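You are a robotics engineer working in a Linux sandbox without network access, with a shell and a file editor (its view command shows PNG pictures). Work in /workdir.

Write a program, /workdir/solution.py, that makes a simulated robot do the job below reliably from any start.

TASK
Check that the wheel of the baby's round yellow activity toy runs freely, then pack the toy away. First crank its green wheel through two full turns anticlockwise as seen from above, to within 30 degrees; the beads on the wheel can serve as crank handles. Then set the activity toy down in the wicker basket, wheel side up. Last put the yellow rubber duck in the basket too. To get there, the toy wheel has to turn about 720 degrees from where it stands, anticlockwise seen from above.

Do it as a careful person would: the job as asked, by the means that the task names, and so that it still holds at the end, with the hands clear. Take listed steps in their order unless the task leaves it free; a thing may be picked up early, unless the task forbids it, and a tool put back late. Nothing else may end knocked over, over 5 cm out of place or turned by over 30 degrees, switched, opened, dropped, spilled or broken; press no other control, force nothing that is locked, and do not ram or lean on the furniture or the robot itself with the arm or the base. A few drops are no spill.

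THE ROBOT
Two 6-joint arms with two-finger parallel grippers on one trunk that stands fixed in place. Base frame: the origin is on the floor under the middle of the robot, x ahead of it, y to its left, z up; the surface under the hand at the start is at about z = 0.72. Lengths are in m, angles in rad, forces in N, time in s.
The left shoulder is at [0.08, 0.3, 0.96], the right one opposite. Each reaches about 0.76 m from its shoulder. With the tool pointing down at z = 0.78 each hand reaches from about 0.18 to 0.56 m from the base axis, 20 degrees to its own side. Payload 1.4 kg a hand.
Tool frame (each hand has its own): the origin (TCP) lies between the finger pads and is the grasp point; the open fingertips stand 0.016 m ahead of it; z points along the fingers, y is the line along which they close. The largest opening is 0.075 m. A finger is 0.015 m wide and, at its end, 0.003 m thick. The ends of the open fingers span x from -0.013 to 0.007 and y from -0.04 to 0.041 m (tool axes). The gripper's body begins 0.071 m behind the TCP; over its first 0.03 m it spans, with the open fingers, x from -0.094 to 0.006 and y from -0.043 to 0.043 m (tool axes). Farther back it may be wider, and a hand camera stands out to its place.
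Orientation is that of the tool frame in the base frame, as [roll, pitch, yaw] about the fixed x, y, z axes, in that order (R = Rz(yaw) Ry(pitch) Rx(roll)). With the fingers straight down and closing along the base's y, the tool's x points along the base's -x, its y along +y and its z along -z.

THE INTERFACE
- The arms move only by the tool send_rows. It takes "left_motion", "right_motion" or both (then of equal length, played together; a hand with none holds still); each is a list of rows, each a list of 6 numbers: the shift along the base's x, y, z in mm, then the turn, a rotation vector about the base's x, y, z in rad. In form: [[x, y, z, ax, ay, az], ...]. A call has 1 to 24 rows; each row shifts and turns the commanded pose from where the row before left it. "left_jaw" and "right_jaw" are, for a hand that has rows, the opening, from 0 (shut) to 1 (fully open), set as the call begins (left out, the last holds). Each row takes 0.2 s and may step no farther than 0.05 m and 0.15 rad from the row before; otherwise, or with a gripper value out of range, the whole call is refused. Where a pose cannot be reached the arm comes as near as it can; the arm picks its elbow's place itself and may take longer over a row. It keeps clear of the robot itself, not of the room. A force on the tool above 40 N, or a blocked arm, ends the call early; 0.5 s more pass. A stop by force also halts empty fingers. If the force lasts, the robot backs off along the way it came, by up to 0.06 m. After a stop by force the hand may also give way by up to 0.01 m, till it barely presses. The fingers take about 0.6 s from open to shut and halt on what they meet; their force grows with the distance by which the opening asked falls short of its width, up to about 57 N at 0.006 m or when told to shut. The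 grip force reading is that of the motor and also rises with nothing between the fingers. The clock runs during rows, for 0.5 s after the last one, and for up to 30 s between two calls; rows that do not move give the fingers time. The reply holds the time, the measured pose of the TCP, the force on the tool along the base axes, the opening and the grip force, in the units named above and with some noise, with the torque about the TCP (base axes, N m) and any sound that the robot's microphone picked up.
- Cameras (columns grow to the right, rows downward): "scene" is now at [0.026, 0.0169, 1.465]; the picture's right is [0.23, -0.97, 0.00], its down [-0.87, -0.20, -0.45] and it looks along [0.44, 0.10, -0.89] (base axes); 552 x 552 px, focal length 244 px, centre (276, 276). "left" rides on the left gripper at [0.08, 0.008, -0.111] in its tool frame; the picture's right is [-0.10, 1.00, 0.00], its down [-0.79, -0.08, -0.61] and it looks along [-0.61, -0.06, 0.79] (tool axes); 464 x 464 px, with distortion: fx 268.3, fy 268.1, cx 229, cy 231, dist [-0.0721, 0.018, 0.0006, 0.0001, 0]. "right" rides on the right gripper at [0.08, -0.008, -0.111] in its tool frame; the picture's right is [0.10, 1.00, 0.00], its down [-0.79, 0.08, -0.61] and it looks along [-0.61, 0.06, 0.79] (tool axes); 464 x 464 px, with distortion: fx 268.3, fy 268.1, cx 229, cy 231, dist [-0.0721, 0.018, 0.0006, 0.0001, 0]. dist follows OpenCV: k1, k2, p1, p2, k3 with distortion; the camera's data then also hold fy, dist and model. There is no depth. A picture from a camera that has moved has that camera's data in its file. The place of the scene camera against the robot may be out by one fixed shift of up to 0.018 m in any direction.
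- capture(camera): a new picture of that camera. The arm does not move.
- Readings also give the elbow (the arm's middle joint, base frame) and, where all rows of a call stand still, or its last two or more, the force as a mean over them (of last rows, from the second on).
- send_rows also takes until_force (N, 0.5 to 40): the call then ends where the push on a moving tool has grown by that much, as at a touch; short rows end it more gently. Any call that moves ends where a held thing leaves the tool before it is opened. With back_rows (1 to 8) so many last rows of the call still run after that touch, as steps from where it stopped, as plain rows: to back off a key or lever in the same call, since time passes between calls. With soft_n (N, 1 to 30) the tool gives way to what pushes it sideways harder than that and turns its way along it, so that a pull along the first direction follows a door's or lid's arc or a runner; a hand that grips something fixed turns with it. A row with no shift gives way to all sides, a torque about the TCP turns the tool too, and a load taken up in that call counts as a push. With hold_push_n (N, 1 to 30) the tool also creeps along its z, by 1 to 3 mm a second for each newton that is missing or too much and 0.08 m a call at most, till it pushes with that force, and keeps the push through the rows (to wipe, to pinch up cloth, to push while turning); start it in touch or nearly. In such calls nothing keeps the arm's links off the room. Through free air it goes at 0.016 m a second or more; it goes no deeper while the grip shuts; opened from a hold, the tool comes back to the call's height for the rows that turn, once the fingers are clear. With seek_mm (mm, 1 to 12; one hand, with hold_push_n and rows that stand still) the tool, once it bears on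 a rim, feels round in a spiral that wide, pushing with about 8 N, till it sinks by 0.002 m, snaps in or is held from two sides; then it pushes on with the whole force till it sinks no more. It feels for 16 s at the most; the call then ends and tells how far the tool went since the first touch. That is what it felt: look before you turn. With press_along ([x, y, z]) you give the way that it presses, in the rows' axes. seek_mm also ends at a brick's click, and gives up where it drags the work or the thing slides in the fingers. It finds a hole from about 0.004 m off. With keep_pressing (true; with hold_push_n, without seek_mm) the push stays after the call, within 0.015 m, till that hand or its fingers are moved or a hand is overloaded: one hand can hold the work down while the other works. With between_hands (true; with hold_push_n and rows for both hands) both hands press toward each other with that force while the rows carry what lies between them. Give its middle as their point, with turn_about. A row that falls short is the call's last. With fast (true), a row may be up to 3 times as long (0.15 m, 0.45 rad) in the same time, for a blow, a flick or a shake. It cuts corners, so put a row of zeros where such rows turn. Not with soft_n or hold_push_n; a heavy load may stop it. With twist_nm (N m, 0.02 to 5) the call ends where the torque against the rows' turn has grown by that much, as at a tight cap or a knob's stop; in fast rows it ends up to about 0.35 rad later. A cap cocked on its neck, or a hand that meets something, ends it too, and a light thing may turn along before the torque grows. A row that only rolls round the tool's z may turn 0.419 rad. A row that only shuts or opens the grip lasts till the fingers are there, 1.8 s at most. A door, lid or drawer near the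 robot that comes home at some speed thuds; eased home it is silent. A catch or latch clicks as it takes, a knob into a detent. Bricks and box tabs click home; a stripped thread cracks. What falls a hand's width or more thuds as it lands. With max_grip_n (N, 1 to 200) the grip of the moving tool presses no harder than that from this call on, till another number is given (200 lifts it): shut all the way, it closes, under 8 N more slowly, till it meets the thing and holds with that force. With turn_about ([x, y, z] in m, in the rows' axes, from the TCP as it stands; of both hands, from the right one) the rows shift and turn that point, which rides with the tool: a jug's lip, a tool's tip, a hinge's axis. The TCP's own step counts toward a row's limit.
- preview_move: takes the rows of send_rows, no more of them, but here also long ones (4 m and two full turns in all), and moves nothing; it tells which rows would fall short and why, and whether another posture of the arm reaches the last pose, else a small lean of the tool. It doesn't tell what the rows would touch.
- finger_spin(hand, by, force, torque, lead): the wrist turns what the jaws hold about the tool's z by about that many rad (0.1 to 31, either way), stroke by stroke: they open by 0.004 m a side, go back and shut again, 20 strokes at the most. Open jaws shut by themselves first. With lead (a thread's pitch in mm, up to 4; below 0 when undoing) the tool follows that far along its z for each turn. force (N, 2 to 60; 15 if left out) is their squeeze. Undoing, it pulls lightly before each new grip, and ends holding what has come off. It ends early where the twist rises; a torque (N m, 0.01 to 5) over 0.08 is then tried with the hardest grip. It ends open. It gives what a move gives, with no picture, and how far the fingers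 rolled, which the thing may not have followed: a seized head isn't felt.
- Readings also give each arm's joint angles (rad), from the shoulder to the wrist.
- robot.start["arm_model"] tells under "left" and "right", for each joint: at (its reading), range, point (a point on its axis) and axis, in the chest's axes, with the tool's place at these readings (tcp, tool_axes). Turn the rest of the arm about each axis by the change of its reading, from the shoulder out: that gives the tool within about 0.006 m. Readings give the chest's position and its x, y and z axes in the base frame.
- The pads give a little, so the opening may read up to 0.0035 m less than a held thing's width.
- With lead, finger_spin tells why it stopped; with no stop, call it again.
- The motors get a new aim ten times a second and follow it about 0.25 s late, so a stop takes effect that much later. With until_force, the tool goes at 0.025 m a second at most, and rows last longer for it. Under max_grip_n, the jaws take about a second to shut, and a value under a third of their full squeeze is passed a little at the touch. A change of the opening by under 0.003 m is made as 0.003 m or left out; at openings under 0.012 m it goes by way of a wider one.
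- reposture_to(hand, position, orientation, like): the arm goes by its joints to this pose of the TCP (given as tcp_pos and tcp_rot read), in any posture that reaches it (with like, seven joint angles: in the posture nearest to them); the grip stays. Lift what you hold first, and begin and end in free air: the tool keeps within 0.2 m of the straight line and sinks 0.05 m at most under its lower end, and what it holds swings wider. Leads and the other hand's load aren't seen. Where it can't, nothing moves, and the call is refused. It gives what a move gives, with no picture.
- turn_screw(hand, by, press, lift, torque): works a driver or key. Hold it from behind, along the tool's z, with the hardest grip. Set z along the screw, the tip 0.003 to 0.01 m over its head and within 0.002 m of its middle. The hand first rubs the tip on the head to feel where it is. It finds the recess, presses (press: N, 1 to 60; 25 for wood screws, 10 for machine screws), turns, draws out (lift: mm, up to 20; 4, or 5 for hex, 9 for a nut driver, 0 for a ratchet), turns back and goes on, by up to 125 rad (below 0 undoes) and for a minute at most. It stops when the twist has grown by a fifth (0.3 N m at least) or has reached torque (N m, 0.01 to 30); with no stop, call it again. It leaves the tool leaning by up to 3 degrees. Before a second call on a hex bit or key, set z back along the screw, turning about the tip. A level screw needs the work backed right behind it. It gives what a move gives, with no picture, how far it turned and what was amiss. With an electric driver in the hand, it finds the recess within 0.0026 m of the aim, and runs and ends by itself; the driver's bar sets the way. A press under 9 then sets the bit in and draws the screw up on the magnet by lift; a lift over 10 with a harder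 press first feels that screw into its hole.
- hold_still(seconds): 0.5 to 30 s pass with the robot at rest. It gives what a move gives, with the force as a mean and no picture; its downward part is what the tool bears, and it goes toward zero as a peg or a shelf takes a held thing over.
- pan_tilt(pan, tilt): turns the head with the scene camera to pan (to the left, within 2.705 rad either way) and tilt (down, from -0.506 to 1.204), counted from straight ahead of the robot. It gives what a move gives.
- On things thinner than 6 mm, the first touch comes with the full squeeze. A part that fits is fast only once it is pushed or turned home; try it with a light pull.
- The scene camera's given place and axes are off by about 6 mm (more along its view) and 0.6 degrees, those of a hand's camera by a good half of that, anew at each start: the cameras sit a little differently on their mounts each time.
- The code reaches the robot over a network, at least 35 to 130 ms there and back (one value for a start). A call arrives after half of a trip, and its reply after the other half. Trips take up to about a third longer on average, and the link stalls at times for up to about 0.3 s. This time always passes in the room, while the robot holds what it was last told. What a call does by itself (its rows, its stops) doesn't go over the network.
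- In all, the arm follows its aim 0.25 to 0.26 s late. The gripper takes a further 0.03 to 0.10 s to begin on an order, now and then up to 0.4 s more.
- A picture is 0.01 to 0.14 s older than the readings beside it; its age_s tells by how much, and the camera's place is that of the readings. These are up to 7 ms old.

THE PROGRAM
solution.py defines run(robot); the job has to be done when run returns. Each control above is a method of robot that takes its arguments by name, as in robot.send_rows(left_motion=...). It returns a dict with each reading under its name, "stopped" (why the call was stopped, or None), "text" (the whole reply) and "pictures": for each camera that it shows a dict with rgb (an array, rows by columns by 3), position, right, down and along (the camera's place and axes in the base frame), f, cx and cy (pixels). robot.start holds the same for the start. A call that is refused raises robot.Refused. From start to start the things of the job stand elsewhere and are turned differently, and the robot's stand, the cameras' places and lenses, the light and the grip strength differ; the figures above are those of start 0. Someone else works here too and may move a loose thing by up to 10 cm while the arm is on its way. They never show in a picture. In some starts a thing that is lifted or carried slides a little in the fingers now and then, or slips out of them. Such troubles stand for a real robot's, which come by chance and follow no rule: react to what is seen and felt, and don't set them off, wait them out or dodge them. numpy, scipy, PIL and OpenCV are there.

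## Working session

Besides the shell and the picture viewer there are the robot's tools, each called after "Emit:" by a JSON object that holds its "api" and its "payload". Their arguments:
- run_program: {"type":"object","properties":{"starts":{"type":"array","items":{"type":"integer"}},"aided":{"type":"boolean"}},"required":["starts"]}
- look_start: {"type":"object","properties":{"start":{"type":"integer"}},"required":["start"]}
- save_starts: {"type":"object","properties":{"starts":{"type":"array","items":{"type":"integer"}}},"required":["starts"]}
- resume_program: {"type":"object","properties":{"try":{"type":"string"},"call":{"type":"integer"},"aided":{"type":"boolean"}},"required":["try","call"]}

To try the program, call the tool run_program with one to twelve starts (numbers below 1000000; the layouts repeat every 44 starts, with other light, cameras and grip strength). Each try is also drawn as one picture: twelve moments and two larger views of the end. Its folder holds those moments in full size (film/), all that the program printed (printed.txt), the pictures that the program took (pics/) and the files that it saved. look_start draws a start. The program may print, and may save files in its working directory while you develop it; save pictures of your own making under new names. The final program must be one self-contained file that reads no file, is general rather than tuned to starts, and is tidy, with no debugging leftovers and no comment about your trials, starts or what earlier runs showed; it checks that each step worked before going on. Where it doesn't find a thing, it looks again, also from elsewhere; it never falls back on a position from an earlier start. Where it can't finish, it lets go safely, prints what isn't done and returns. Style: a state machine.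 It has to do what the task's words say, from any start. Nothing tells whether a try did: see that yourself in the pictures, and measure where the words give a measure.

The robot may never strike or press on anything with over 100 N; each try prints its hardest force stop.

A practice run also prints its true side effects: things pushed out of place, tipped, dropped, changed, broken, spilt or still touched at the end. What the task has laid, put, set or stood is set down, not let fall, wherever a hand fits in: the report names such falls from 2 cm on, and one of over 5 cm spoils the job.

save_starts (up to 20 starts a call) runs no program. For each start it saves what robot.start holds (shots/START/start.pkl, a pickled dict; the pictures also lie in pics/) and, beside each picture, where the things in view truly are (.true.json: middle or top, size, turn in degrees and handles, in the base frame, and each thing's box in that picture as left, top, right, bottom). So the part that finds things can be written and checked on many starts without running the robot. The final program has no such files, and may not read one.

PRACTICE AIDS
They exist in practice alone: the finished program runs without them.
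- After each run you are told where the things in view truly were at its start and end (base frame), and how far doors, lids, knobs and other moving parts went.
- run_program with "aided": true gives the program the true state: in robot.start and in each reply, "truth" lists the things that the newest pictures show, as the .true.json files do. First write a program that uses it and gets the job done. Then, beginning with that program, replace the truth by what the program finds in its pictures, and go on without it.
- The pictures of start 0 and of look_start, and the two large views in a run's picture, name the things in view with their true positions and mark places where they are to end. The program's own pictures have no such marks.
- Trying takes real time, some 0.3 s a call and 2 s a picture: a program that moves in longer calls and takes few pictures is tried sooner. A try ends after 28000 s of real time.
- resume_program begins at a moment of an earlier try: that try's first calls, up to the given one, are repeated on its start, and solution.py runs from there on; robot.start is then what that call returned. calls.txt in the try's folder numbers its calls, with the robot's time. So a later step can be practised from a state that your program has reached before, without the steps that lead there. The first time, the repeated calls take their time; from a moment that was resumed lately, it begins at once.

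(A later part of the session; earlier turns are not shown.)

View /workdir/view/m0.png

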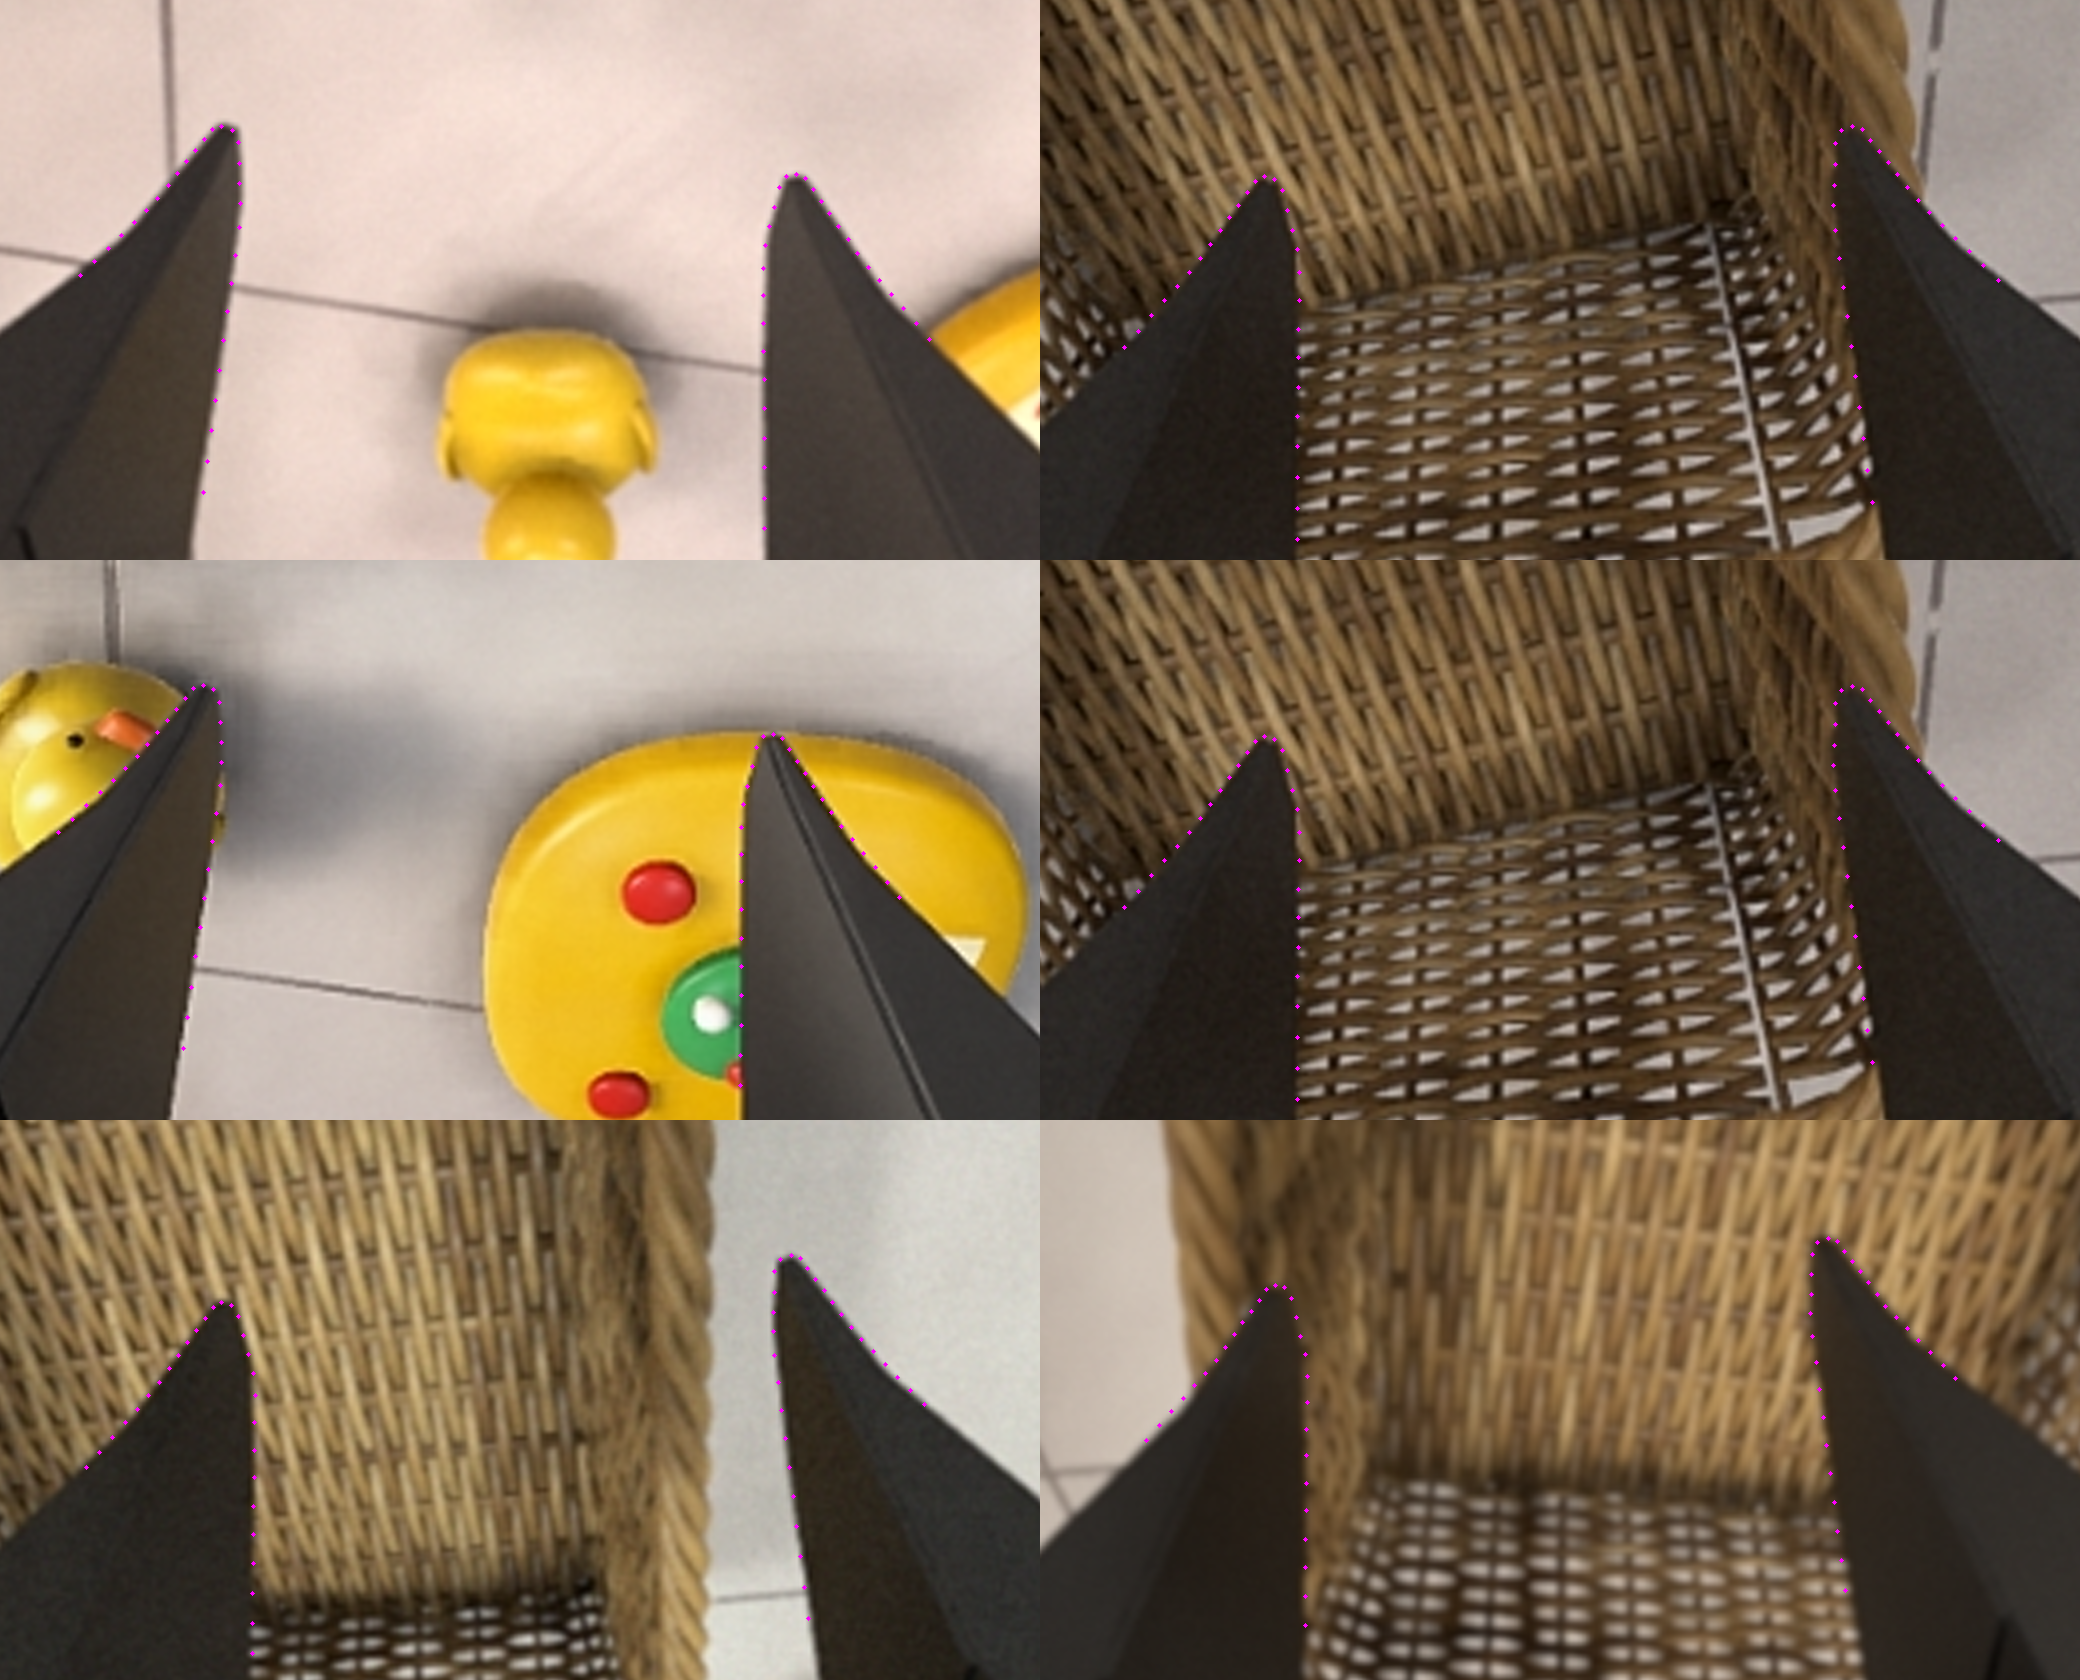

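```bash
cd /workdir; mkdir -p src; cat > src/10_geometry.py <<'E'
# ---------------------------------------------------------------- geometry

def turn(vector):
    """Rotation matrix (or matrices) of a rotation vector."""
    return Rotation.from_rotvec(vector).as_matrix()


def yawed(angle):
    return turn(np.multiply.outer(angle, UP))


def rotvec(matrix):
    return Rotation.from_matrix(matrix).as_rotvec()


def wrap(angle):
    return (angle + np.pi) % (2 * np.pi) - np.pi


def unit(vectors):
    return vectors / (np.linalg.norm(vectors, axis=-1, keepdims=True) + 1e-12)


def circle(count):
    angles = (np.arange(count) + 0.5) * 2 * np.pi / count
    return np.stack([np.cos(angles), np.sin(angles)], -1)


def tool_axes(yaw, tilt):
    """Fingers down, leaning by `tilt` toward the bearing `yaw`, with the jaws level."""
    return yawed(yaw) @ turn(np.multiply.outer(tilt, [0.0, -1.0, 0.0])) @ np.diag([-1.0, 1.0, -1.0])


class Pose:
    """A rigid placement: position p and axes R."""

    def __init__(self, p, R=np.eye(3)):
        self.p, self.R = np.array(p, float), np.array(R, float)

    def __mul__(self, other):
        return Pose(self.apply(other.p), self.R @ other.R)

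    def apply(self, points):
        return np.asarray(points) @ self.R.T + self.p

    def local(self, points):
        return (np.asarray(points) - self.p) @ self.R

    def inverse(self):
        return Pose(-self.p @ self.R, self.R.T)

    def shifted(self, shift):
        return Pose(self.p + shift, self.R)

    def turned(self, vector, about):
        R = turn(vector)
        return Pose(about + R @ (self.p - about), R @ self.R)

    def toward(self, other, share):
        R = turn(share * rotvec(other.R @ self.R.T)) @ self.R
        return Pose(self.p + share * (other.p - self.p), R)

    @property
    def yaw(self):
        return np.arctan2(self.R[1, 0] - self.R[0, 1], self.R[0, 0] + self.R[1, 1])

    @property
    def lean(self):
        return np.arccos(np.clip(self.R[2, 2], -1, 1))


E
cat > src/20_view.py <<'E'
# ---------------------------------------------------------------- pictures

class View:
    """One picture with its camera; `mount_shift` corrects the camera's place along its own axes."""

    def __init__(self, picture, mount_shift=np.zeros(3)):
        self.rgb = np.asarray(picture["rgb"], np.float32)
        axes = np.array([picture["right"], picture["down"], picture["along"]], float).T
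        self.given = Pose(picture["position"], turn(rotvec(axes)))
        self.pose = self.given * Pose(mount_shift)
        self.focal = np.array([picture["f"], picture.get("fy", picture["f"])])
        self.centre = np.array([picture["cx"], picture["cy"]])
        self.radial = np.asarray(picture.get("dist", [0.0, 0.0]), float)[:2]

    def _stretch(self, xy):
        square = np.minimum((xy * xy).sum(-1, keepdims=True), 2.5)
        return 1 + self.radial[0] * square + self.radial[1] * square ** 2

    def project(self, points):
        seen = self.pose.local(points)
        xy = seen[..., :2] / np.maximum(seen[..., 2:], 1e-3)
        return xy * self._stretch(xy) * self.focal + self.centre

    def rays(self, pixels):
        xy = bent = (np.asarray(pixels, float) - self.centre) / self.focal
        for _ in range(5):
            xy = bent / self._stretch(xy)
        return unit(np.concatenate([xy, np.ones_like(xy[..., :1])], -1)) @ self.pose.R.T

    def on_level(self, pixels, z):
        """Where the rays through these pixels meet the level plane at height z."""
        rays = self.rays(pixels)
        return self.pose.p + rays * (z - self.pose.p[2]) / np.minimum(rays[..., 2:], -1e-3)

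    def holds(self, pixels, border=1):
        return ((pixels >= border) & (pixels <= np.array(self.rgb.shape[1::-1]) - 1 - border)).all(-1)

    @cached_property
    def balanced(self):
        """The picture with the colour cast of the pale surfaces taken out."""
        rgb = cv2.GaussianBlur(self.rgb, (0, 0), 0.6)
        high, low = rgb.max(-1), rgb.min(-1)
        pale = (high > 110) & (high < 250) & (low > 0.72 * high)
        if pale.sum() < 0.04 * pale.size:
            return rgb
        cast = np.median(rgb[pale] / rgb[pale].mean(-1, keepdims=True), 0)
        return (rgb / cast).astype(np.float32)

    @cached_property
    def colours(self):
        """Masks of the colours that the things of the job have."""
        hue, sat, val = cv2.split(cv2.cvtColor(self.balanced / 255, cv2.COLOR_RGB2HSV))
        masks = {
            "yellow": (hue > 40) & (hue < 72) & (sat > 0.35) & (val > 0.4) & (sat + val > 1.3),
            "green": (hue > 95) & (hue < 162) & (sat > 0.3) & (val > 0.15),
            "red": ((hue < 16) | (hue > 335)) & (sat > 0.45) & (val > 0.25),
            "blue": (hue > 195) & (hue < 255) & (sat > 0.4) & (val > 0.18),
            "pale": (sat < 0.33) & (val > 0.42),
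        }
        return {name: mask.astype(np.float32) for name, mask in masks.items()}


def sample(image, pixels):
    """Bilinear values of an image at pixel positions of any shape; 0 outside."""
    where = [pixels[..., 1], pixels[..., 0]]
    if image.ndim == 2:
        return map_coordinates(image, where, order=1)
    return np.stack([map_coordinates(image[..., k], where, order=1) for k in range(3)], -1)


def blobs(mask, least):
    """Pixel lists (column, row) of the connected patches of a mask, the largest first."""
    _, labels, stats, _ = cv2.connectedComponentsWithStats((mask > 0).astype(np.uint8))
    order = [k for k in np.argsort(-stats[:, cv2.CC_STAT_AREA]) if k and stats[k, cv2.CC_STAT_AREA] >= least]
    return [np.argwhere(labels == k)[:, ::-1].astype(np.float32) for k in order[:25]]


def outward(pixels, ahead):
    """Unit normals of an outline that runs from `pixels` to `ahead`."""
    step = ahead - pixels
    return unit(np.stack([-step[..., 1], step[..., 0]], -1))


def find_edges(view, image, pixels, normals, reach, least):
    """The steepest fall of `image` along each normal within `reach` pixels, and whether it is a clear one."""
    steps = np.arange(-reach - 1.5, reach + 1.51, 0.25)
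    line = pixels[:, None] + normals[:, None] * steps[:, None]
    values = sample(image, line)
    fall = (values[:, :-12] - values[:, 12:]) * (view.holds(line[:, :-12]) & view.holds(line[:, 12:]))
    steps = steps[6:-6]
    peak, at = fall.max(1), steps[fall.argmax(1)]
    weight = np.clip(fall - 0.6 * peak[:, None], 0, None) * (abs(steps - at[:, None]) < 2)
    offset = weight @ steps / (weight.sum(1) + 1e-9)
    return pixels + normals * offset[:, None], (peak > least) & (abs(at) < reach)


def fit_edges(project, edges, normals, spread, tolerance, start=None):
    """Parameters that put project(parameters) on the edges; robust, and held near 0 by their `spread`."""
    spread = np.asarray(spread, float)
    x = np.zeros(len(spread)) if start is None else start / spread

    def misses(scaled):
        return ((project(scaled * spread) - edges) * normals).sum(-1)

    for _ in range(2):
        miss = misses(x)
        slope = np.stack([(misses(x + 1e-3 * e) - miss) / 1e-3 for e in np.eye(len(x))], 1)
        step = np.zeros(len(x))
        for width in (4 * tolerance, 2 * tolerance, tolerance, tolerance):
            weight = 1 / (1 + ((miss + slope @ step) / width) ** 2) ** 2 / tolerance ** 2
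            normal = slope.T @ (slope * weight[:, None]) + np.eye(len(x))
            step = -np.linalg.solve(normal, slope.T @ (weight * miss) + x)
        x = x + step
    return x * spread, misses(x), np.sqrt(np.diag(np.linalg.inv(normal))) * spread


def camera_shift(view, tool_in_camera, gap):
    """How far a hand camera sits from its given place, judged by the outline of the fingers; None if unclear."""
    points, ahead = [], []
    for (a, b), count in zip(zip(FINGER_OUTLINE, FINGER_OUTLINE[1:]), (10, 4, 2, 7, 6)):
        row = a + np.outer((np.arange(count) + 0.5) / count, b - a) + [0, gap / 2, 0]
        points += [row, row * [1, -1, 1]]
        ahead += [row - 1e-3 * (b - a), (row + 1e-3 * (b - a)) * [1, -1, 1]]
    tool = view.pose * tool_in_camera
    points, ahead = tool.apply(np.concatenate(points)), tool.apply(np.concatenate(ahead))

    def project(shift):
        return view.project(points - shift @ view.pose.R.T)

    normals = outward(view.project(points), view.project(ahead))
    light = cv2.GaussianBlur(view.rgb[..., :2].mean(-1), (0, 0), 0.7)
    grid = np.stack(np.meshgrid(np.arange(-9, 10), np.arange(-9, 10), np.arange(-9, 10) * 1.8), -1)
    grid = grid.reshape(-1, 1, 3) * 1e-3
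    pixels, shade = project(grid), np.log(light + 20)
    contrast = np.clip(sample(shade, pixels + 2 * normals) - sample(shade, pixels - 2 * normals), -0.5, 0.5)
    shift = grid[contrast.mean(1).argmax(), 0]
    for reach in (3, 2):
        edges, clear = find_edges(view, -light, project(shift), normals, reach, 20)
        if clear.mean() < 0.7:
            return None
        shift, miss, _ = fit_edges(lambda s: project(s)[clear], edges[clear], normals[clear], [0.02] * 3, 0.7, shift)
    return shift if (abs(miss) < 0.8).sum() > 0.7 * len(points) else None


E
cat > src/30_toy.py <<'E'
# ---------------------------------------------------------------- seeing the toy

def slab_outline(eye, centre, radius, half_height, squareness, flatness, count):
    """The outline, seen from `eye`, of a rounded slab (a superellipsoid)."""
    ring = circle(count)
    ring /= (abs(ring) ** squareness).sum(1, keepdims=True) ** (1 / squareness)
    side = np.stack([np.cos(np.linspace(-1.5, 1.5, 161)), np.sin(np.linspace(-1.5, 1.5, 161))], 1)
    side /= (abs(side) ** flatness).sum(1, keepdims=True) ** (1 / flatness)
    sight = (eye - centre) / [radius, radius, half_height]
    across = np.sign(ring) * abs(ring) ** (squareness - 1) @ sight[:2]
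    facing = np.outer(across, side[:, 0] ** (flatness - 1))
    facing += sight[2] * np.sign(side[:, 1]) * abs(side[:, 1]) ** (flatness - 1)
    rim = side[np.argmax(facing > 1, 1)]
    return centre + np.c_[ring * rim[:, :1] * radius, rim[:, 1] * half_height]


def ball_outline(eye, centre, radius, count):
    sight = unit(eye - centre)
    first = unit(np.cross([0.0, 1.0, 0.0], sight))
    return centre + radius * circle(count) @ [first, np.cross(sight, first)]


def bead_centres(dial):
    """The red, the blue and the white bead in the toy's frame, for wheel angles of any shape."""
    angles = np.add.outer(dial, np.arange(3) * 2 * np.pi / 3)
    return np.stack([BEAD_CIRCLE * np.cos(angles), BEAD_CIRCLE * np.sin(angles), np.full_like(angles, BEAD_Z)], -1)


def toy_outlines(eye, dial):
    """Outlines of the toy's parts: (name, points, points a little further on, colour mix that falls outward)."""
    loops = [("body", slab_outline(eye, np.array([0, 0.002, 0.0165]), 0.0863, 0.0165, 2.48, 3.8, 90), (0.5, 0.5, -1)),
             ("wheel", slab_outline(eye, WHEEL_CENTRE, 0.0283, 0.0054, 2, 3, 48), (-1, 1, 0))]
    loops += [("key", slab_outline(eye, key, KEY_RADIUS, 0.004, 2, 3, 20), (1, -1, 0)) for key in KEYS]
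    loops += [("bead", ball_outline(eye, bead, 0.0057, 12), mix)
              for bead, mix in zip(bead_centres(dial), ((1, -1, 0), (0, -1, 1), (0.5, 0, 0.5)))]
    parts = [(name, loop, loop + 0.01 * (np.roll(loop, -1, 0) - np.roll(loop, 1, 0)), mix) for name, loop, mix in loops]
    for a, b in zip(LABEL, np.roll(LABEL, -1, 0)):
        row = a + np.outer(np.linspace(0.1, 0.9, 12), b - a)
        parts.append(("label", row, row + 0.01 * (b - a), (0, 0, 1)))
    return parts


def match_toy(view, centre, axes):
    """The best turn of the toy and of its wheel about a wheel centre: (score, pose, dial)."""
    colours, angles = view.colours, np.radians(np.arange(0, 360, 4))
    spot = np.c_[np.r_[[[0, 0]], circle(6)], np.zeros(7)]
    turns = axes @ yawed(angles)

    def share(colour, points):
        placed = centre + np.einsum("aij,pj->api", turns, points - WHEEL_CENTRE)
        return sample(colours[colour], view.project(placed)).mean(1)

    keys = np.concatenate([key + 0.006 * spot for key in KEYS])
    label = LABEL.mean(0) + (LABEL - LABEL.mean(0)) * 0.8
    label = np.r_[label, (label + np.roll(label, 1, 0)) / 2]
    score = share("red", keys) + 0.3 * (share("pale", label) - share("yellow", label))
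    best = np.argmax(score + 0.3 * (np.roll(score, 1) + np.roll(score, -1)))
    pose = Pose(centre - turns[best] @ WHEEL_CENTRE, turns[best])
    pixels = view.project(pose.apply(bead_centres(angles)[:, :, None] + 0.003 * spot))
    beads = sum(weight * sample(colours[colour], pixels[:, k]).mean(1)
                for k, (colour, weight) in enumerate((("red", 1), ("blue", 1), ("pale", 0.4))))
    beads = beads + np.roll(beads, 1) + np.roll(beads, -1)
    return score[best] + beads.max() / 7, pose, angles[beads.argmax()]


def refine_toy(view, pose, dial):
    """Fit the toy's outlines to the picture; a Sighting, or None if they do not agree with it."""
    size = view.focal[0] / np.linalg.norm(pose.p - view.pose.p) / 1000
    brightest = view.rgb.max(-1)
    for reach in (max(3, 7 * size), max(2.5, 4 * size), 3, 2):
        names, points, edges, normals, clear = [], [], [], [], []
        for name, part, ahead, mix in toy_outlines(pose.local(view.pose.p), dial):
            pixels = view.project(pose.apply(part))
            normal = outward(pixels, view.project(pose.apply(ahead)))
            edge, found = find_edges(view, view.rgb @ np.float32(mix), pixels, normal,
                                     reach if name in ("body", "wheel", "key") else min(reach, 3 * size + 1), 22)
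            outside = sample(brightest, edge + 2.5 * normal)
            found &= outside > (0.3 if name == "bead" else 0.45) * sample(brightest, edge - 2.5 * normal)
            names += [name] * len(part)
            points.append(part), edges.append(edge), normals.append(normal), clear.append(found)
        names, points, edges, normals, clear = [np.array(names)] + [np.concatenate(a) for a in (points, edges, normals, clear)]
        if clear.sum() < 40:
            return None
        points, on_wheel = points[clear], (names == "bead")[clear, None]

        def moved(x):
            return pose * Pose(x[:3], turn(x[3:6]))

        def project(x):
            return view.project(moved(x).apply(np.where(on_wheel, points @ yawed(x[6]).T, points)))

        x, miss, _ = fit_edges(project, edges[clear], normals[clear], [0.02] * 3 + [0.1, 0.1, 0.3, 0.3], reach / 4)
        pose, dial = moved(x), dial + x[6]
    fitting = np.zeros(len(names), bool)
    fitting[clear] = abs(miss) < 1.0
    shares = {name: fitting[names == name].mean() for name in ("body", "wheel", "key", "bead", "label")}
    if shares["wheel"] < 0.4 or shares["bead"] < 0.3 or shares["key"] + shares["label"] < 0.5:
        return None
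    return Sighting(pose, np.mean(list(shares.values())), wrap(dial))


def see_toy(view, underside):
    """The toy's pose and wheel angle in a hand camera's picture, its underside being near that height."""
    wheels = cv2.morphologyEx(view.colours["green"], cv2.MORPH_CLOSE, np.ones((5, 5), np.uint8))
    for blob in blobs(wheels, 150)[:6]:
        hull = cv2.convexHull(blob)[:, 0]
        middle = (hull.min(0) + hull.max(0)) / 2
        around = middle + (hull - middle) * 1.25
        if sample(view.colours["yellow"], around).mean() < 0.25:
            continue
        rays = view.rays(hull)
        distance = 2 * WHEEL_RADIUS / np.linalg.norm(rays[:, None] - rays, axis=-1).max()
        centres = [view.on_level(middle, underside + WHEEL_CENTRE[2]), view.pose.p + distance * view.rays(middle)]
        leans = [np.eye(3)] + [turn([*way, 0]) for way in np.r_[0.35 * circle(6), 0.7 * circle(10)]]
        level = [match_toy(view, centre, leans[0]) for centre in centres]
        for guesses in (level, (match_toy(view, centres[1], lean) for lean in leans[1:])):
            ranked = sorted(guesses, key=lambda guess: -guess[0])[:3]
            fits = []
            for _, pose, dial in ranked:
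                fits += filter(None, [refine_toy(view, pose, dial)])
                if fits and fits[-1].quality > 0.65:
                    break
            if fits:
                return max(fits, key=lambda fit: fit.quality)
    return None


E
cat > src/00_head.py <<'E'
"""Crank the activity toy's wheel twice round, then pack the toy and the rubber duck into the basket."""
from dataclasses import dataclass
from functools import cached_property

import cv2
import numpy as np
from scipy.ndimage import map_coordinates
from scipy.spatial.transform import Rotation

UP = np.array([0.0, 0.0, 1.0])
TABLE_Z = 0.72

# The toy, in its own frame: the origin is on its underside, below the wheel's axle.
TOY_TOP = 0.033
TOY_RADIUS = 0.094
WHEEL_CENTRE = np.array([0.0, 0.0, 0.0378])
WHEEL_RADIUS = 0.028
BEAD_CIRCLE, BEAD_Z = 0.0171, 0.0456
KEYS = np.array([[-0.045, -0.036, 0.0339], [0.045, -0.036, 0.0339]])
KEY_RADIUS = 0.0105
LABEL = np.array([[-0.035, 0.037, 0.0335], [0.035, 0.037, 0.0335], [0.035, 0.067, 0.0335], [-0.035, 0.067, 0.0335]])

# A finger as its hand's camera sees it: tool x, y beyond the pad's face, tool z.
FINGER_OUTLINE = np.array([[-0.0308, 0, -0.019], [-0.0068, 0, 0.0142], [0.0055, 0, 0.0157],
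                           [0.005, 0.0035, 0.0183], [0.007, 0.0058, -0.005], [0.008, 0.0095, -0.022]])


@dataclass
class Sighting:
    pose: "Pose"
    quality: float
    dial: float = 0.0


E
cat > dev/t_toy.py <<'E'
import sys,pickle,time,json; sys.path.insert(0,'dev')
for f in ('00_head','10_geometry','20_view','30_toy'): exec(open(f'src/{f}.py').read())
np.set_printoptions(precision=4,suppress=True,linewidth=160)
log=pickle.load(open('runs/002_start6/log.pkl','rb'))
st=log[0][2]; v=View(st['pictures']['right']); tic=v.given.inverse()*Pose(st['right_tcp_pos'],Rotation.from_euler('xyz',st['right_tcp_rot']).as_matrix())
for tag,k,r in log:
    if 'right' in r.get('pictures',{}):
        t=time.time(); sh=camera_shift(View(r['pictures']['right']),tic,.075); t1=time.time()
        v=View(r['pictures']['right'],sh if sh is not None else np.zeros(3)); s=see_toy(v,.72)
        print(None if sh is None else sh*1000,s and (s.pose.p,np.degrees(rotvec(s.pose.R@yawed(-np.radians(76)))).round(2),round(np.degrees(s.dial),1),round(s.quality,2)),round(t1-t,2),round(time.time()-t1,2))
for i in range(20):
    d=pickle.load(open(f'shots/{i}/start.pkl','rb')); T={t['name']:t for t in json.load(open(f'shots/{i}/pics/000_scene.true.json'))['things']}
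    o=[]
    for h in ('left','right'):
        v=View(d['pictures'][h]); tic=v.given.inverse()*Pose(d[h+'_tcp_pos'],Rotation.from_euler('xyz',d[h+'_tcp_rot']).as_matrix())
        sh=camera_shift(v,tic,d[h+'_finger_gap']); o.append(None if sh is None else (sh*1000).round(1))
    s=see_toy(View(d['pictures']['right'],sh if sh is not None else np.zeros(3)),.72)
    print(i,o,s and ((s.pose.apply([0,0,.039])-T['toy wheel']['centre'])*1000,np.degrees(rotvec(s.pose.R@yawed(-np.radians(T['baby activity toy']['yaw'])))).round(1),round(np.degrees(s.dial),1),round(s.quality,2)))
E
python3 dev/t_toy.py
```

```text
[ 1.8296 -3.6761  5.932 ] (array([ 0.3864, -0.1705,  0.7161]), array([-1.23, -0.32, -1.1 ]), np.float64(-0.2), np.float64(0.92)) 0.11 0.09
[ 1.818  -3.5356  5.7724] (array([ 0.3849, -0.1661,  0.7203]), array([-0.92, -0.85, -0.98]), np.float64(-0.1), np.float64(0.96)) 0.12 0.08
[ 1.8292 -3.732   5.9769] (array([ 0.3861, -0.1671,  0.7199]), array([-1.05, -0.79, -1.3 ]), np.float64(-0.1), np.float64(0.91)) 0.08 0.09
[ 1.8307 -3.6718  5.8262] (array([ 0.3867, -0.168 ,  0.7198]), array([-1.21, -0.59, -1.31]), np.float64(-0.0), np.float64(0.91)) 0.07 0.08
[ 1.8119 -3.5466  5.8247] (array([ 0.3843, -0.1655,  0.7204]), array([-0.9 , -0.76, -0.93]), np.float64(0.1), np.float64(0.95)) 0.07 0.08
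[ 1.8421 -3.6095  5.895 ] (array([ 0.3849, -0.1658,  0.7214]), array([-0.7 , -0.9 , -0.86]), np.float64(-0.2), np.float64(0.97)) 0.08 0.08
[ 1.8727 -3.6517  6.0045] (array([ 0.3851, -0.1666,  0.7215]), array([-0.6 , -0.85, -0.8 ]), np.float64(-0.2), np.float64(0.96)) 0.07 0.08
[ 1.8211 -3.6521  5.8933] (array([ 0.3845, -0.1666,  0.7201]), array([-0.81, -0.9 , -1.31]), np.float64(-0.2), np.float64(0.94)) 0.07 0.08
[ 1.8263 -3.7359  6.0176] (array([ 0.3852, -0.1664,  0.7199]), array([-1.03, -0.85, -1.25]), np.float64(-0.1), np.float64(0.85)) 0.06 0.07
[ 1.8493 -3.7369  5.9847] (array([ 0.3863, -0.1672,  0.7198]), array([-1.2 , -0.64, -1.25]), np.float64(0.1), np.float64(0.87)) 0.07 0.07
[ 1.8081 -3.6364  5.9369] (array([ 0.384 , -0.1647,  0.7202]), array([-0.82, -0.93, -0.93]), np.float64(-0.1), np.float64(0.93)) 0.07 0.07
[ 1.8315 -3.5661  5.8751] (array([ 0.3839, -0.1654,  0.7215]), array([-0.64, -0.94, -0.81]), np.float64(-0.2), np.float64(0.92)) 0.07 0.07
[ 1.8686 -3.5817  5.9445] (array([ 0.3845, -0.1655,  0.7219]), array([-0.51, -0.83, -0.85]), np.float64(-0.1), np.float64(0.91)) 0.07 0.07
0 [None, array([ 1. , -0.1, -0.9])] None
1 [array([-4.7, -4.5,  1.5]), array([ 3.9,  0.9, -1.6])] None
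2 [array([1. , 3. , 2.2]), array([-0. , -1.7, -3.1])] None
3 [None, array([-1.3, -3.8, -0.7])] (array([ 0.3367, -0.0768,  1.4838]), array([-0.1, -2.8,  2.5]), np.float64(-0.1), np.float64(0.8))
4 [array([ 1. , -1.2, -1.5]), array([ 0.3, -0.5,  6.2])] None
5 [array([ 0.4,  1.2, -5.2]), array([ 2.6,  0.5, -0.2])] None
6 [None, array([ 1.8, -3.7,  5.9])] (array([ 2.2172, -4.6164, -3.8692]), array([-1.2, -0.3, -1.1]), np.float64(-0.2), np.float64(0.92))
7 [array([-1. , -1.9, -4.4]), array([-1.8,  0.1,  1. ])] None
8 [None, array([ 2.5,  3.8, -1.8])] (array([ 0.1878, -5.3662,  2.0782]), array([-0.1,  1.9, -0.3]), np.float64(-0.2), np.float64(0.66))
9 [array([ 2.3, -1.7,  5.3]), array([-1.7,  1.9,  1.2])] None
10 [array([ 1.3, -0.8, -1.9]), array([-0.9,  0.2,  4.2])] (array([17.2077, -5.9398, -6.1043]), array([-1.8, -2.2, -4.7]), np.float64(-0.1), np.float64(0.85))
11 [None, array([ 1.7, -0.4, -1.1])] (array([11.0774, -4.1157, -2.0627]), array([-0.9, -4.2, -0.7]), np.float64(-0.1), np.float64(0.8))
12 [None, None] (array([ -5.419 ,  -0.7906, -22.1902]), array([-0.4,  2.5, -0.8]), np.float64(1.3), np.float64(0.72))
13 [array([-1.1,  3.4, -3.4]), array([-0.5, -3.7,  4.9])] (array([0.5688, 0.0581, 0.6781]), array([ 0.5, -0.3,  0.2]), np.float64(-0.1), np.float64(0.91))
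14 [array([-0.1,  0.9,  9.6]), array([0.3, 1. , 0.2])] None
15 [array([-6.5, -3.1, -1.8]), array([-3.4, -2.7,  8.6])] (array([ 2.5385, -7.1137,  3.4124]), array([ 0. ,  0.4, -1.1]), np.float64(-0.1), np.float64(0.69))
16 [None, array([-0.5,  3.6, -0.3])] (array([-7.5719, -6.4172, -3.3215]), array([-1.9,  2.1,  1.4]), np.float64(-0.0), np.float64(0.8))
17 [array([0.9, 1.3, 0.6]), array([-0.1,  0.2,  2.2])] None
18 [array([ 0.9, -4.7, -2.6]), array([-1.6,  0.4,  2.1])] None
19 [array([  3.9,   2.1, -10.1]), array([-1.4,  1.7,  0.9])] None
```

```bash
cd /workdir; cat > dev/e2.py <<'E'
import pickle
np.set_printoptions(precision=4,suppress=True,linewidth=170)
class X:
    def __init__(s,robot):
        s.r=robot; s.last=robot.start; s.log=[('start',{},robot.start)]; s.truth={}
        s.aim={h:s.pose(h) for h in ('left','right')}; s.note(robot.start)
        s.tic={h:View(robot.start['pictures'][h]).given.inverse()*s.pose(h) for h in s.aim}; s.shift={h:np.zeros(3) for h in s.aim}
    def note(s,r):
        for t in r.get('truth',[]) or []:
            if 'top' not in t: s.truth[t['name']]=t
    def pose(s,h): return Pose(s.last[h+'_tcp_pos'],Rotation.from_euler('xyz',s.last[h+'_tcp_rot']).as_matrix())
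    def call(s,name,tag='',**k):
        r=getattr(s.r,name)(**k); s.log.append((name+':'+tag,k,r)); s.note(r)
        if 'left_tcp_pos' in r: s.last=r
        return r
    def move(s,h,T,step=0.03,rstep=0.1,still=0,tag='',**k):
        A=s.aim[h]; d=T.p-A.p; w=rotvec(T.R@A.R.T)
        n=max(1,int(np.ceil(max(np.linalg.norm(d)/step,np.linalg.norm(w)/rstep))))
        rows=[list(d/n*1000)+list(w/n)]*n+[[0]*6]*still
        if 'jaw' in k: k[h+'_jaw']=k.pop('jaw')
        for i in range(0,len(rows),24):
            r=s.call('send_rows',tag,**{h+'_motion':[[float(x) for x in row] for row in rows[i:i+24]]},**k)
            if r['stopped']: break
        s.aim[h]=T; m=s.pose(h)
        print(f'{tag:8s}','t',r['time_s'],'err',((m.p-T.p)*1000).round(1),'rot',np.degrees(rotvec(m.R@T.R.T)).round(1),'F',r[h+'_ft_force'],'gap',r[h+'_finger_gap'],r[h+'_finger_force'],r['stopped'],{k:v for k,v in r.items() if k not in s.log[1][2] and k not in s.log[0][2]})
        return r
    def look(s,h,z=0.72,cal=False):
        pic=s.call('capture',camera=h)['pictures'][h]
        if cal:
            sh=camera_shift(View(pic),s.tic[h],s.last[h+'_finger_gap']); print('shift',sh)
            if sh is not None: s.shift[h]=sh
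        v=View(pic,s.shift[h]); t=see_toy(v,z); tool=v.given*s.tic[h]
        w=s.truth['toy wheel']; b=s.truth['baby activity toy']
        if t is None: print('   no toy'); return None,tool
        tips=t.pose.local(tool.apply([[0,.03,.016],[0,-.03,.016]]))[:,2]-TOY_TOP
        print('   wheel in tool',(tool.local(t.pose.apply(WHEEL_CENTRE))*1000).round(1),'axis',np.degrees(-tool.R.T@t.pose.R[:,2])[:2].round(1),'tips',(tips*1000).round(1),'dial %.1f q %.2f'%(np.degrees(t.dial),t.quality),'| true',w['now'],b['centre'],b['yaw'],b['tilt'],s.truth.get('left toy key',{}).get('now'),s.truth.get('right toy key',{}).get('now'))
        return t,tool
    def save(s): pickle.dump([(a,b,{k:v for k,v in c.items()}) for a,b,c in s.log],open('log.pkl','wb'))
def grip_pose(t,yaw,h):
    R=turn(np.cross(UP,t.pose.R[:,2]))@tool_axes(yaw,0.)
    return Pose(t.pose.apply([0,0,TOY_TOP+h])-R@[-.002,0,.016],R)
def run(robot):
    x=X(robot); h='right'
    try:
        w=np.array(x.truth['toy wheel']['centre']); az=np.arctan2(w[1]+0.3,w[0]-0.06)
        x.move(h,Pose([w[0],w[1],0.84],tool_axes(az-1.5,0.)),tag='above')
        t,tool=x.look(h,cal=True)
        for k in range(2):
            x.move(h,grip_pose(t,az-1.5,.02),tag='hover'); t,tool=x.look(h)
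            G=grip_pose(t,az-1.5,-.005); d=x.aim[h].p-tool.p; d[2]=0
            x.move(h,G.shifted(d),step=.008,tag='down'); t,tool=x.look(h)
            x.move(h,x.aim[h],still=2,jaw=0,tag='close'); t,tool=x.look(h)
            c=t.pose.apply(WHEEL_CENTRE); A=x.aim[h].shifted([0,0,.004])
            for j in (1,2,3):
                x.move(h,A.turned(t.pose.R[:,2]*j,c+x.aim[h].p*0),tag='turn',rstep=.14); x.look(h)
            x.move(h,x.aim[h],still=2,jaw=1,tag='open'); t,tool=x.look(h)
            x.move(h,x.aim[h].shifted([0,0,.025]),tag='up'); t,tool=x.look(h)
            if k==0: x.move(h,grip_pose(t,az,.02),tag='back',rstep=.14)
        x.move(h,grip_pose(t,az,.02),tag='hover'); t,tool=x.look(h)
        G=grip_pose(t,az,-.008); d=x.aim[h].p-tool.p; d[2]=0
        x.move(h,G.shifted(d),step=.008,tag='down'); t,tool=x.look(h)
        x.move(h,x.aim[h],still=2,jaw=0,tag='close'); t,tool=x.look(h)
        A=x.aim[h]
        x.move(h,A.shifted([0,0,.03]),step=.008,tag='lift'); x.look(h,.74)
        x.move(h,A.shifted([0,0,.03]).turned(UP*1.,A.p),tag='yaw'); x.look(h,.74)
        x.move(h,A.shifted([0,0,.03]).turned(UP*-.5,A.p),tag='yaw',rstep=.03); x.look(h,.74)
        x.move(h,A.shifted([0,0,.15]).turned(UP*-.5,A.p),tag='high'); x.look(h,.86)
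        B=x.aim[h]
        x.move(h,B.turned([0,-.4,0],B.p),tag='tilt'); x.look(h,.86)
        x.move(h,B.turned([.4,0,0],B.p),tag='tilt'); x.look(h,.86)
        x.move(h,B,tag='level'); x.look(h,.86)
        x.move(h,B.shifted([0,0,-.12]),tag='low'); x.look(h,.74)
        x.move(h,B.shifted([0,0,-.17]),tag='touch',step=.005,until_force=6); x.look(h,.72)
        x.aim[h]=x.pose(h)
        x.move(h,x.aim[h],still=2,tag='rest'); x.look(h,.72)
        x.move(h,x.aim[h],still=2,jaw=1,tag='open'); t,tool=x.look(h)
        x.move(h,x.aim[h].shifted([0,0,.05]),tag='up'); t,tool=x.look(h)
    finally: x.save()
E
cat src/00_head.py src/10_geometry.py src/20_view.py src/30_toy.py dev/e2.py > solution.py
```

```text
(no output)
```

Emit:
{"api": "run_program", "payload": {"starts": [6], "aided": true}}

```text
start 6: the program ran to its end; ended at 73 s after 67 calls; force stops 0; side effects: none; picture: runs/003_start6/film.png
truly, at the start (base frame, m): toy wheel middle [0.384, -0.165, 0.759], turned to 0.0 degrees (shut 0.0, open 180.0); baby activity toy middle [0.382, -0.165, 0.736], turned 76.0 degrees; wicker basket top [0.414, 0.199, 0.728], turned -98.0 degrees; rubber duck middle [0.586, -0.264, 0.758], turned 21.0 degrees; wicker basket middle [0.414, 0.199, 0.785], turned -98.0 degrees; left toy key middle [0.408, -0.218, 0.754], slid to -0.0 (shut 0.0, open 0.003); toy car middle [0.35, -0.42, 0.751], turned -90.0 degrees; right toy key middle [0.43, -0.131, 0.754], slid to -0.0 (shut 0.0, open 0.003); screwdriver middle [0.718, 0.351, 0.733], turned 42.0 degrees; screwdriver middle [0.68, -0.568, 0.731], turned 84.0 degrees; loose right pink cabinet door middle [0.692, 0.627, 0.855], turned 132.0 degrees
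truly, at the end (base frame, m): toy wheel middle [0.41, -0.165, 0.759], turned to 246.8 degrees (shut 0.0, open 180.0); baby activity toy middle [0.409, -0.166, 0.737], turned 143.0 degrees; wicker basket top [0.414, 0.199, 0.728], turned -98.0 degrees; rubber duck middle [0.586, -0.264, 0.758], turned 21.0 degrees; wicker basket middle [0.414, 0.199, 0.785], turned -98.0 degrees; right toy key middle [0.396, -0.109, 0.754], slid to -0.0 (shut 0.0, open 0.003); left toy key middle [0.468, -0.163, 0.754], slid to -0.0 (shut 0.0, open 0.003); toy car middle [0.35, -0.42, 0.751], turned -90.0 degrees; screwdriver middle [0.718, 0.351, 0.733], turned 42.0 degrees; loose right pink cabinet door middle [0.692, 0.627, 0.855], turned 132.0 degrees
truly, parts that move: toy wheel turns from 0 (shut) to 180 (open) degrees: 0 at the start, -0.6 to 256.5 on the way, 246.8 at the end; left toy key slides from 0 (shut) to 3 (open) mm: -0 at the start, -0 to -0 on the way, -0 at the end; right toy key slides from 0 (shut) to 3 (open) mm: -0 at the start, -0 to -0 on the way, -0 at the end; left pink door pivot pin slides from 0 (shut) to 8 (open) mm: -0 at the start, -0 to -0 on the way, -0 at the end
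[ 2.   0.1 11.5] axis [0.6 0.1] tips [0.3 0.3] dial -121.3 q 0.78 | true 238.5 [0.403, -0.166, 0.866] 151.0 2 -0.0 -0.0
tilt     t 61.7 err [-2.4 -0.4 -8.1] rot [-0.4  1.9 -0.1] F [7.6, 3.0, -0.3] gap 0.056 54.0 None {}
   wheel in tool [ 1.7 -0.1 13.4] axis [3.5 0.6] tips [2.  2.6] dial -119.3 q 0.39 | true 241.1 [0.412, -0.169, 0.869] 147.0 20 -0.0 -0.0
tilt     t 63.6 err [-0.7 -1.1 -4.5] rot [-1.4 -0.2 -0.4] F [-5.3, 0.0, -2.6] gap 0.056 54.0 None {}
   wheel in tool [ 2.1 -0.  11.4] axis [0.8 0.1] tips [0.2 0.3] dial -112.0 q 0.71 | true 248.1 [0.403, -0.155, 0.877] 143.0 21 -0.0 -0.0
level    t 65.1 err [ 1.  -0.6 -2.2] rot [ 0.1 -0.1 -0.1] F [-4.0, -2.3, -3.0] gap 0.056 54.1 None {}
   wheel in tool [ 2.   0.1 11.7] axis [ 0.6 -0. ] tips [0.5 0.5] dial -113.4 q 0.76 | true 246.3 [0.406, -0.168, 0.876] 143.0 1 -0.0 -0.0
low      t 66.6 err [2.7 1.8 0.1] rot [ 0.2 -0.6 -0.1] F [0.3, -0.4, 0.1] gap 0.056 53.7 None {}
   wheel in tool [ 1.9  0.1 11.6] axis [0.6 0.1] tips [0.4 0.5] dial -113.3 q 0.78 | true 246.3 [0.408, -0.167, 0.759] 143.0 1 -0.0 -0.0
touch    t 69.0 err [ 3.2  1.7 28.2] rot [ 0.2 -0.7 -0.1] F [-3.2, -1.2, -0.1] gap 0.056 53.9 stopped in row 9 (right hand): the force on the tool changed by as much as was asked; the commanded pose now lies on the row's line, as far along as the tool got {'stopped in row 9 (right hand)': "the force on the tool changed by as much as was asked; the commanded pose now lies on the row's line, as far along as the tool got"}
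   wheel in tool [ 1.9  0.1 11.6] axis [0.3 0.1] tips [0.4 0.5] dial -112.7 q 0.78 | true 246.8 [0.409, -0.166, 0.737] 143.0 0 -0.0 -0.0
rest     t 70.4 err [0.3 0.1 0.1] rot [-0.  -0.1  0. ] F [1.5, 0.4, -0.1] gap 0.056 54.1 None {'left_mean force': [-0.04, 0.02, 0.1], 'right_mean force': [0.22, -0.04, 0.32]}
   wheel in tool [ 1.9  0.1 11.6] axis [0.3 0.1] tips [0.4 0.5] dial -112.7 q 0.78 | true 246.8 [0.409, -0.166, 0.737] 143.0 0 -0.0 -0.0
open     t 71.9 err [ 0.  -0.1  0.1] rot [-0.   0.  -0.1] F [-0.3, 0.2, -0.4] gap 0.075 0.1 None {'left_mean force': [-0.21, 0.11, 0.01], 'right_mean force': [0.13, 0.41, 0.18]}
   wheel in tool [ 1.6  0.2 11.7] axis [0.2 0.1] tips [0.4 0.5] dial -113.2 q 0.80 | true 246.8 [0.409, -0.166, 0.737] 143.0 0 -0.0 -0.0
up       t 73.0 err [-4.6 -1.3 -6.3] rot [-0.3  1.1 -0. ] F [0.3, 0.2, -3.6] gap 0.075 0.0 None {}
   wheel in tool [-3.6  2.4 54.9] axis [-0.9  0.5] tips [43.5 44. ] dial -113.1 q 0.89 | true 246.8 [0.409, -0.166, 0.737] 143.0 0 -0.0 -0.0
```

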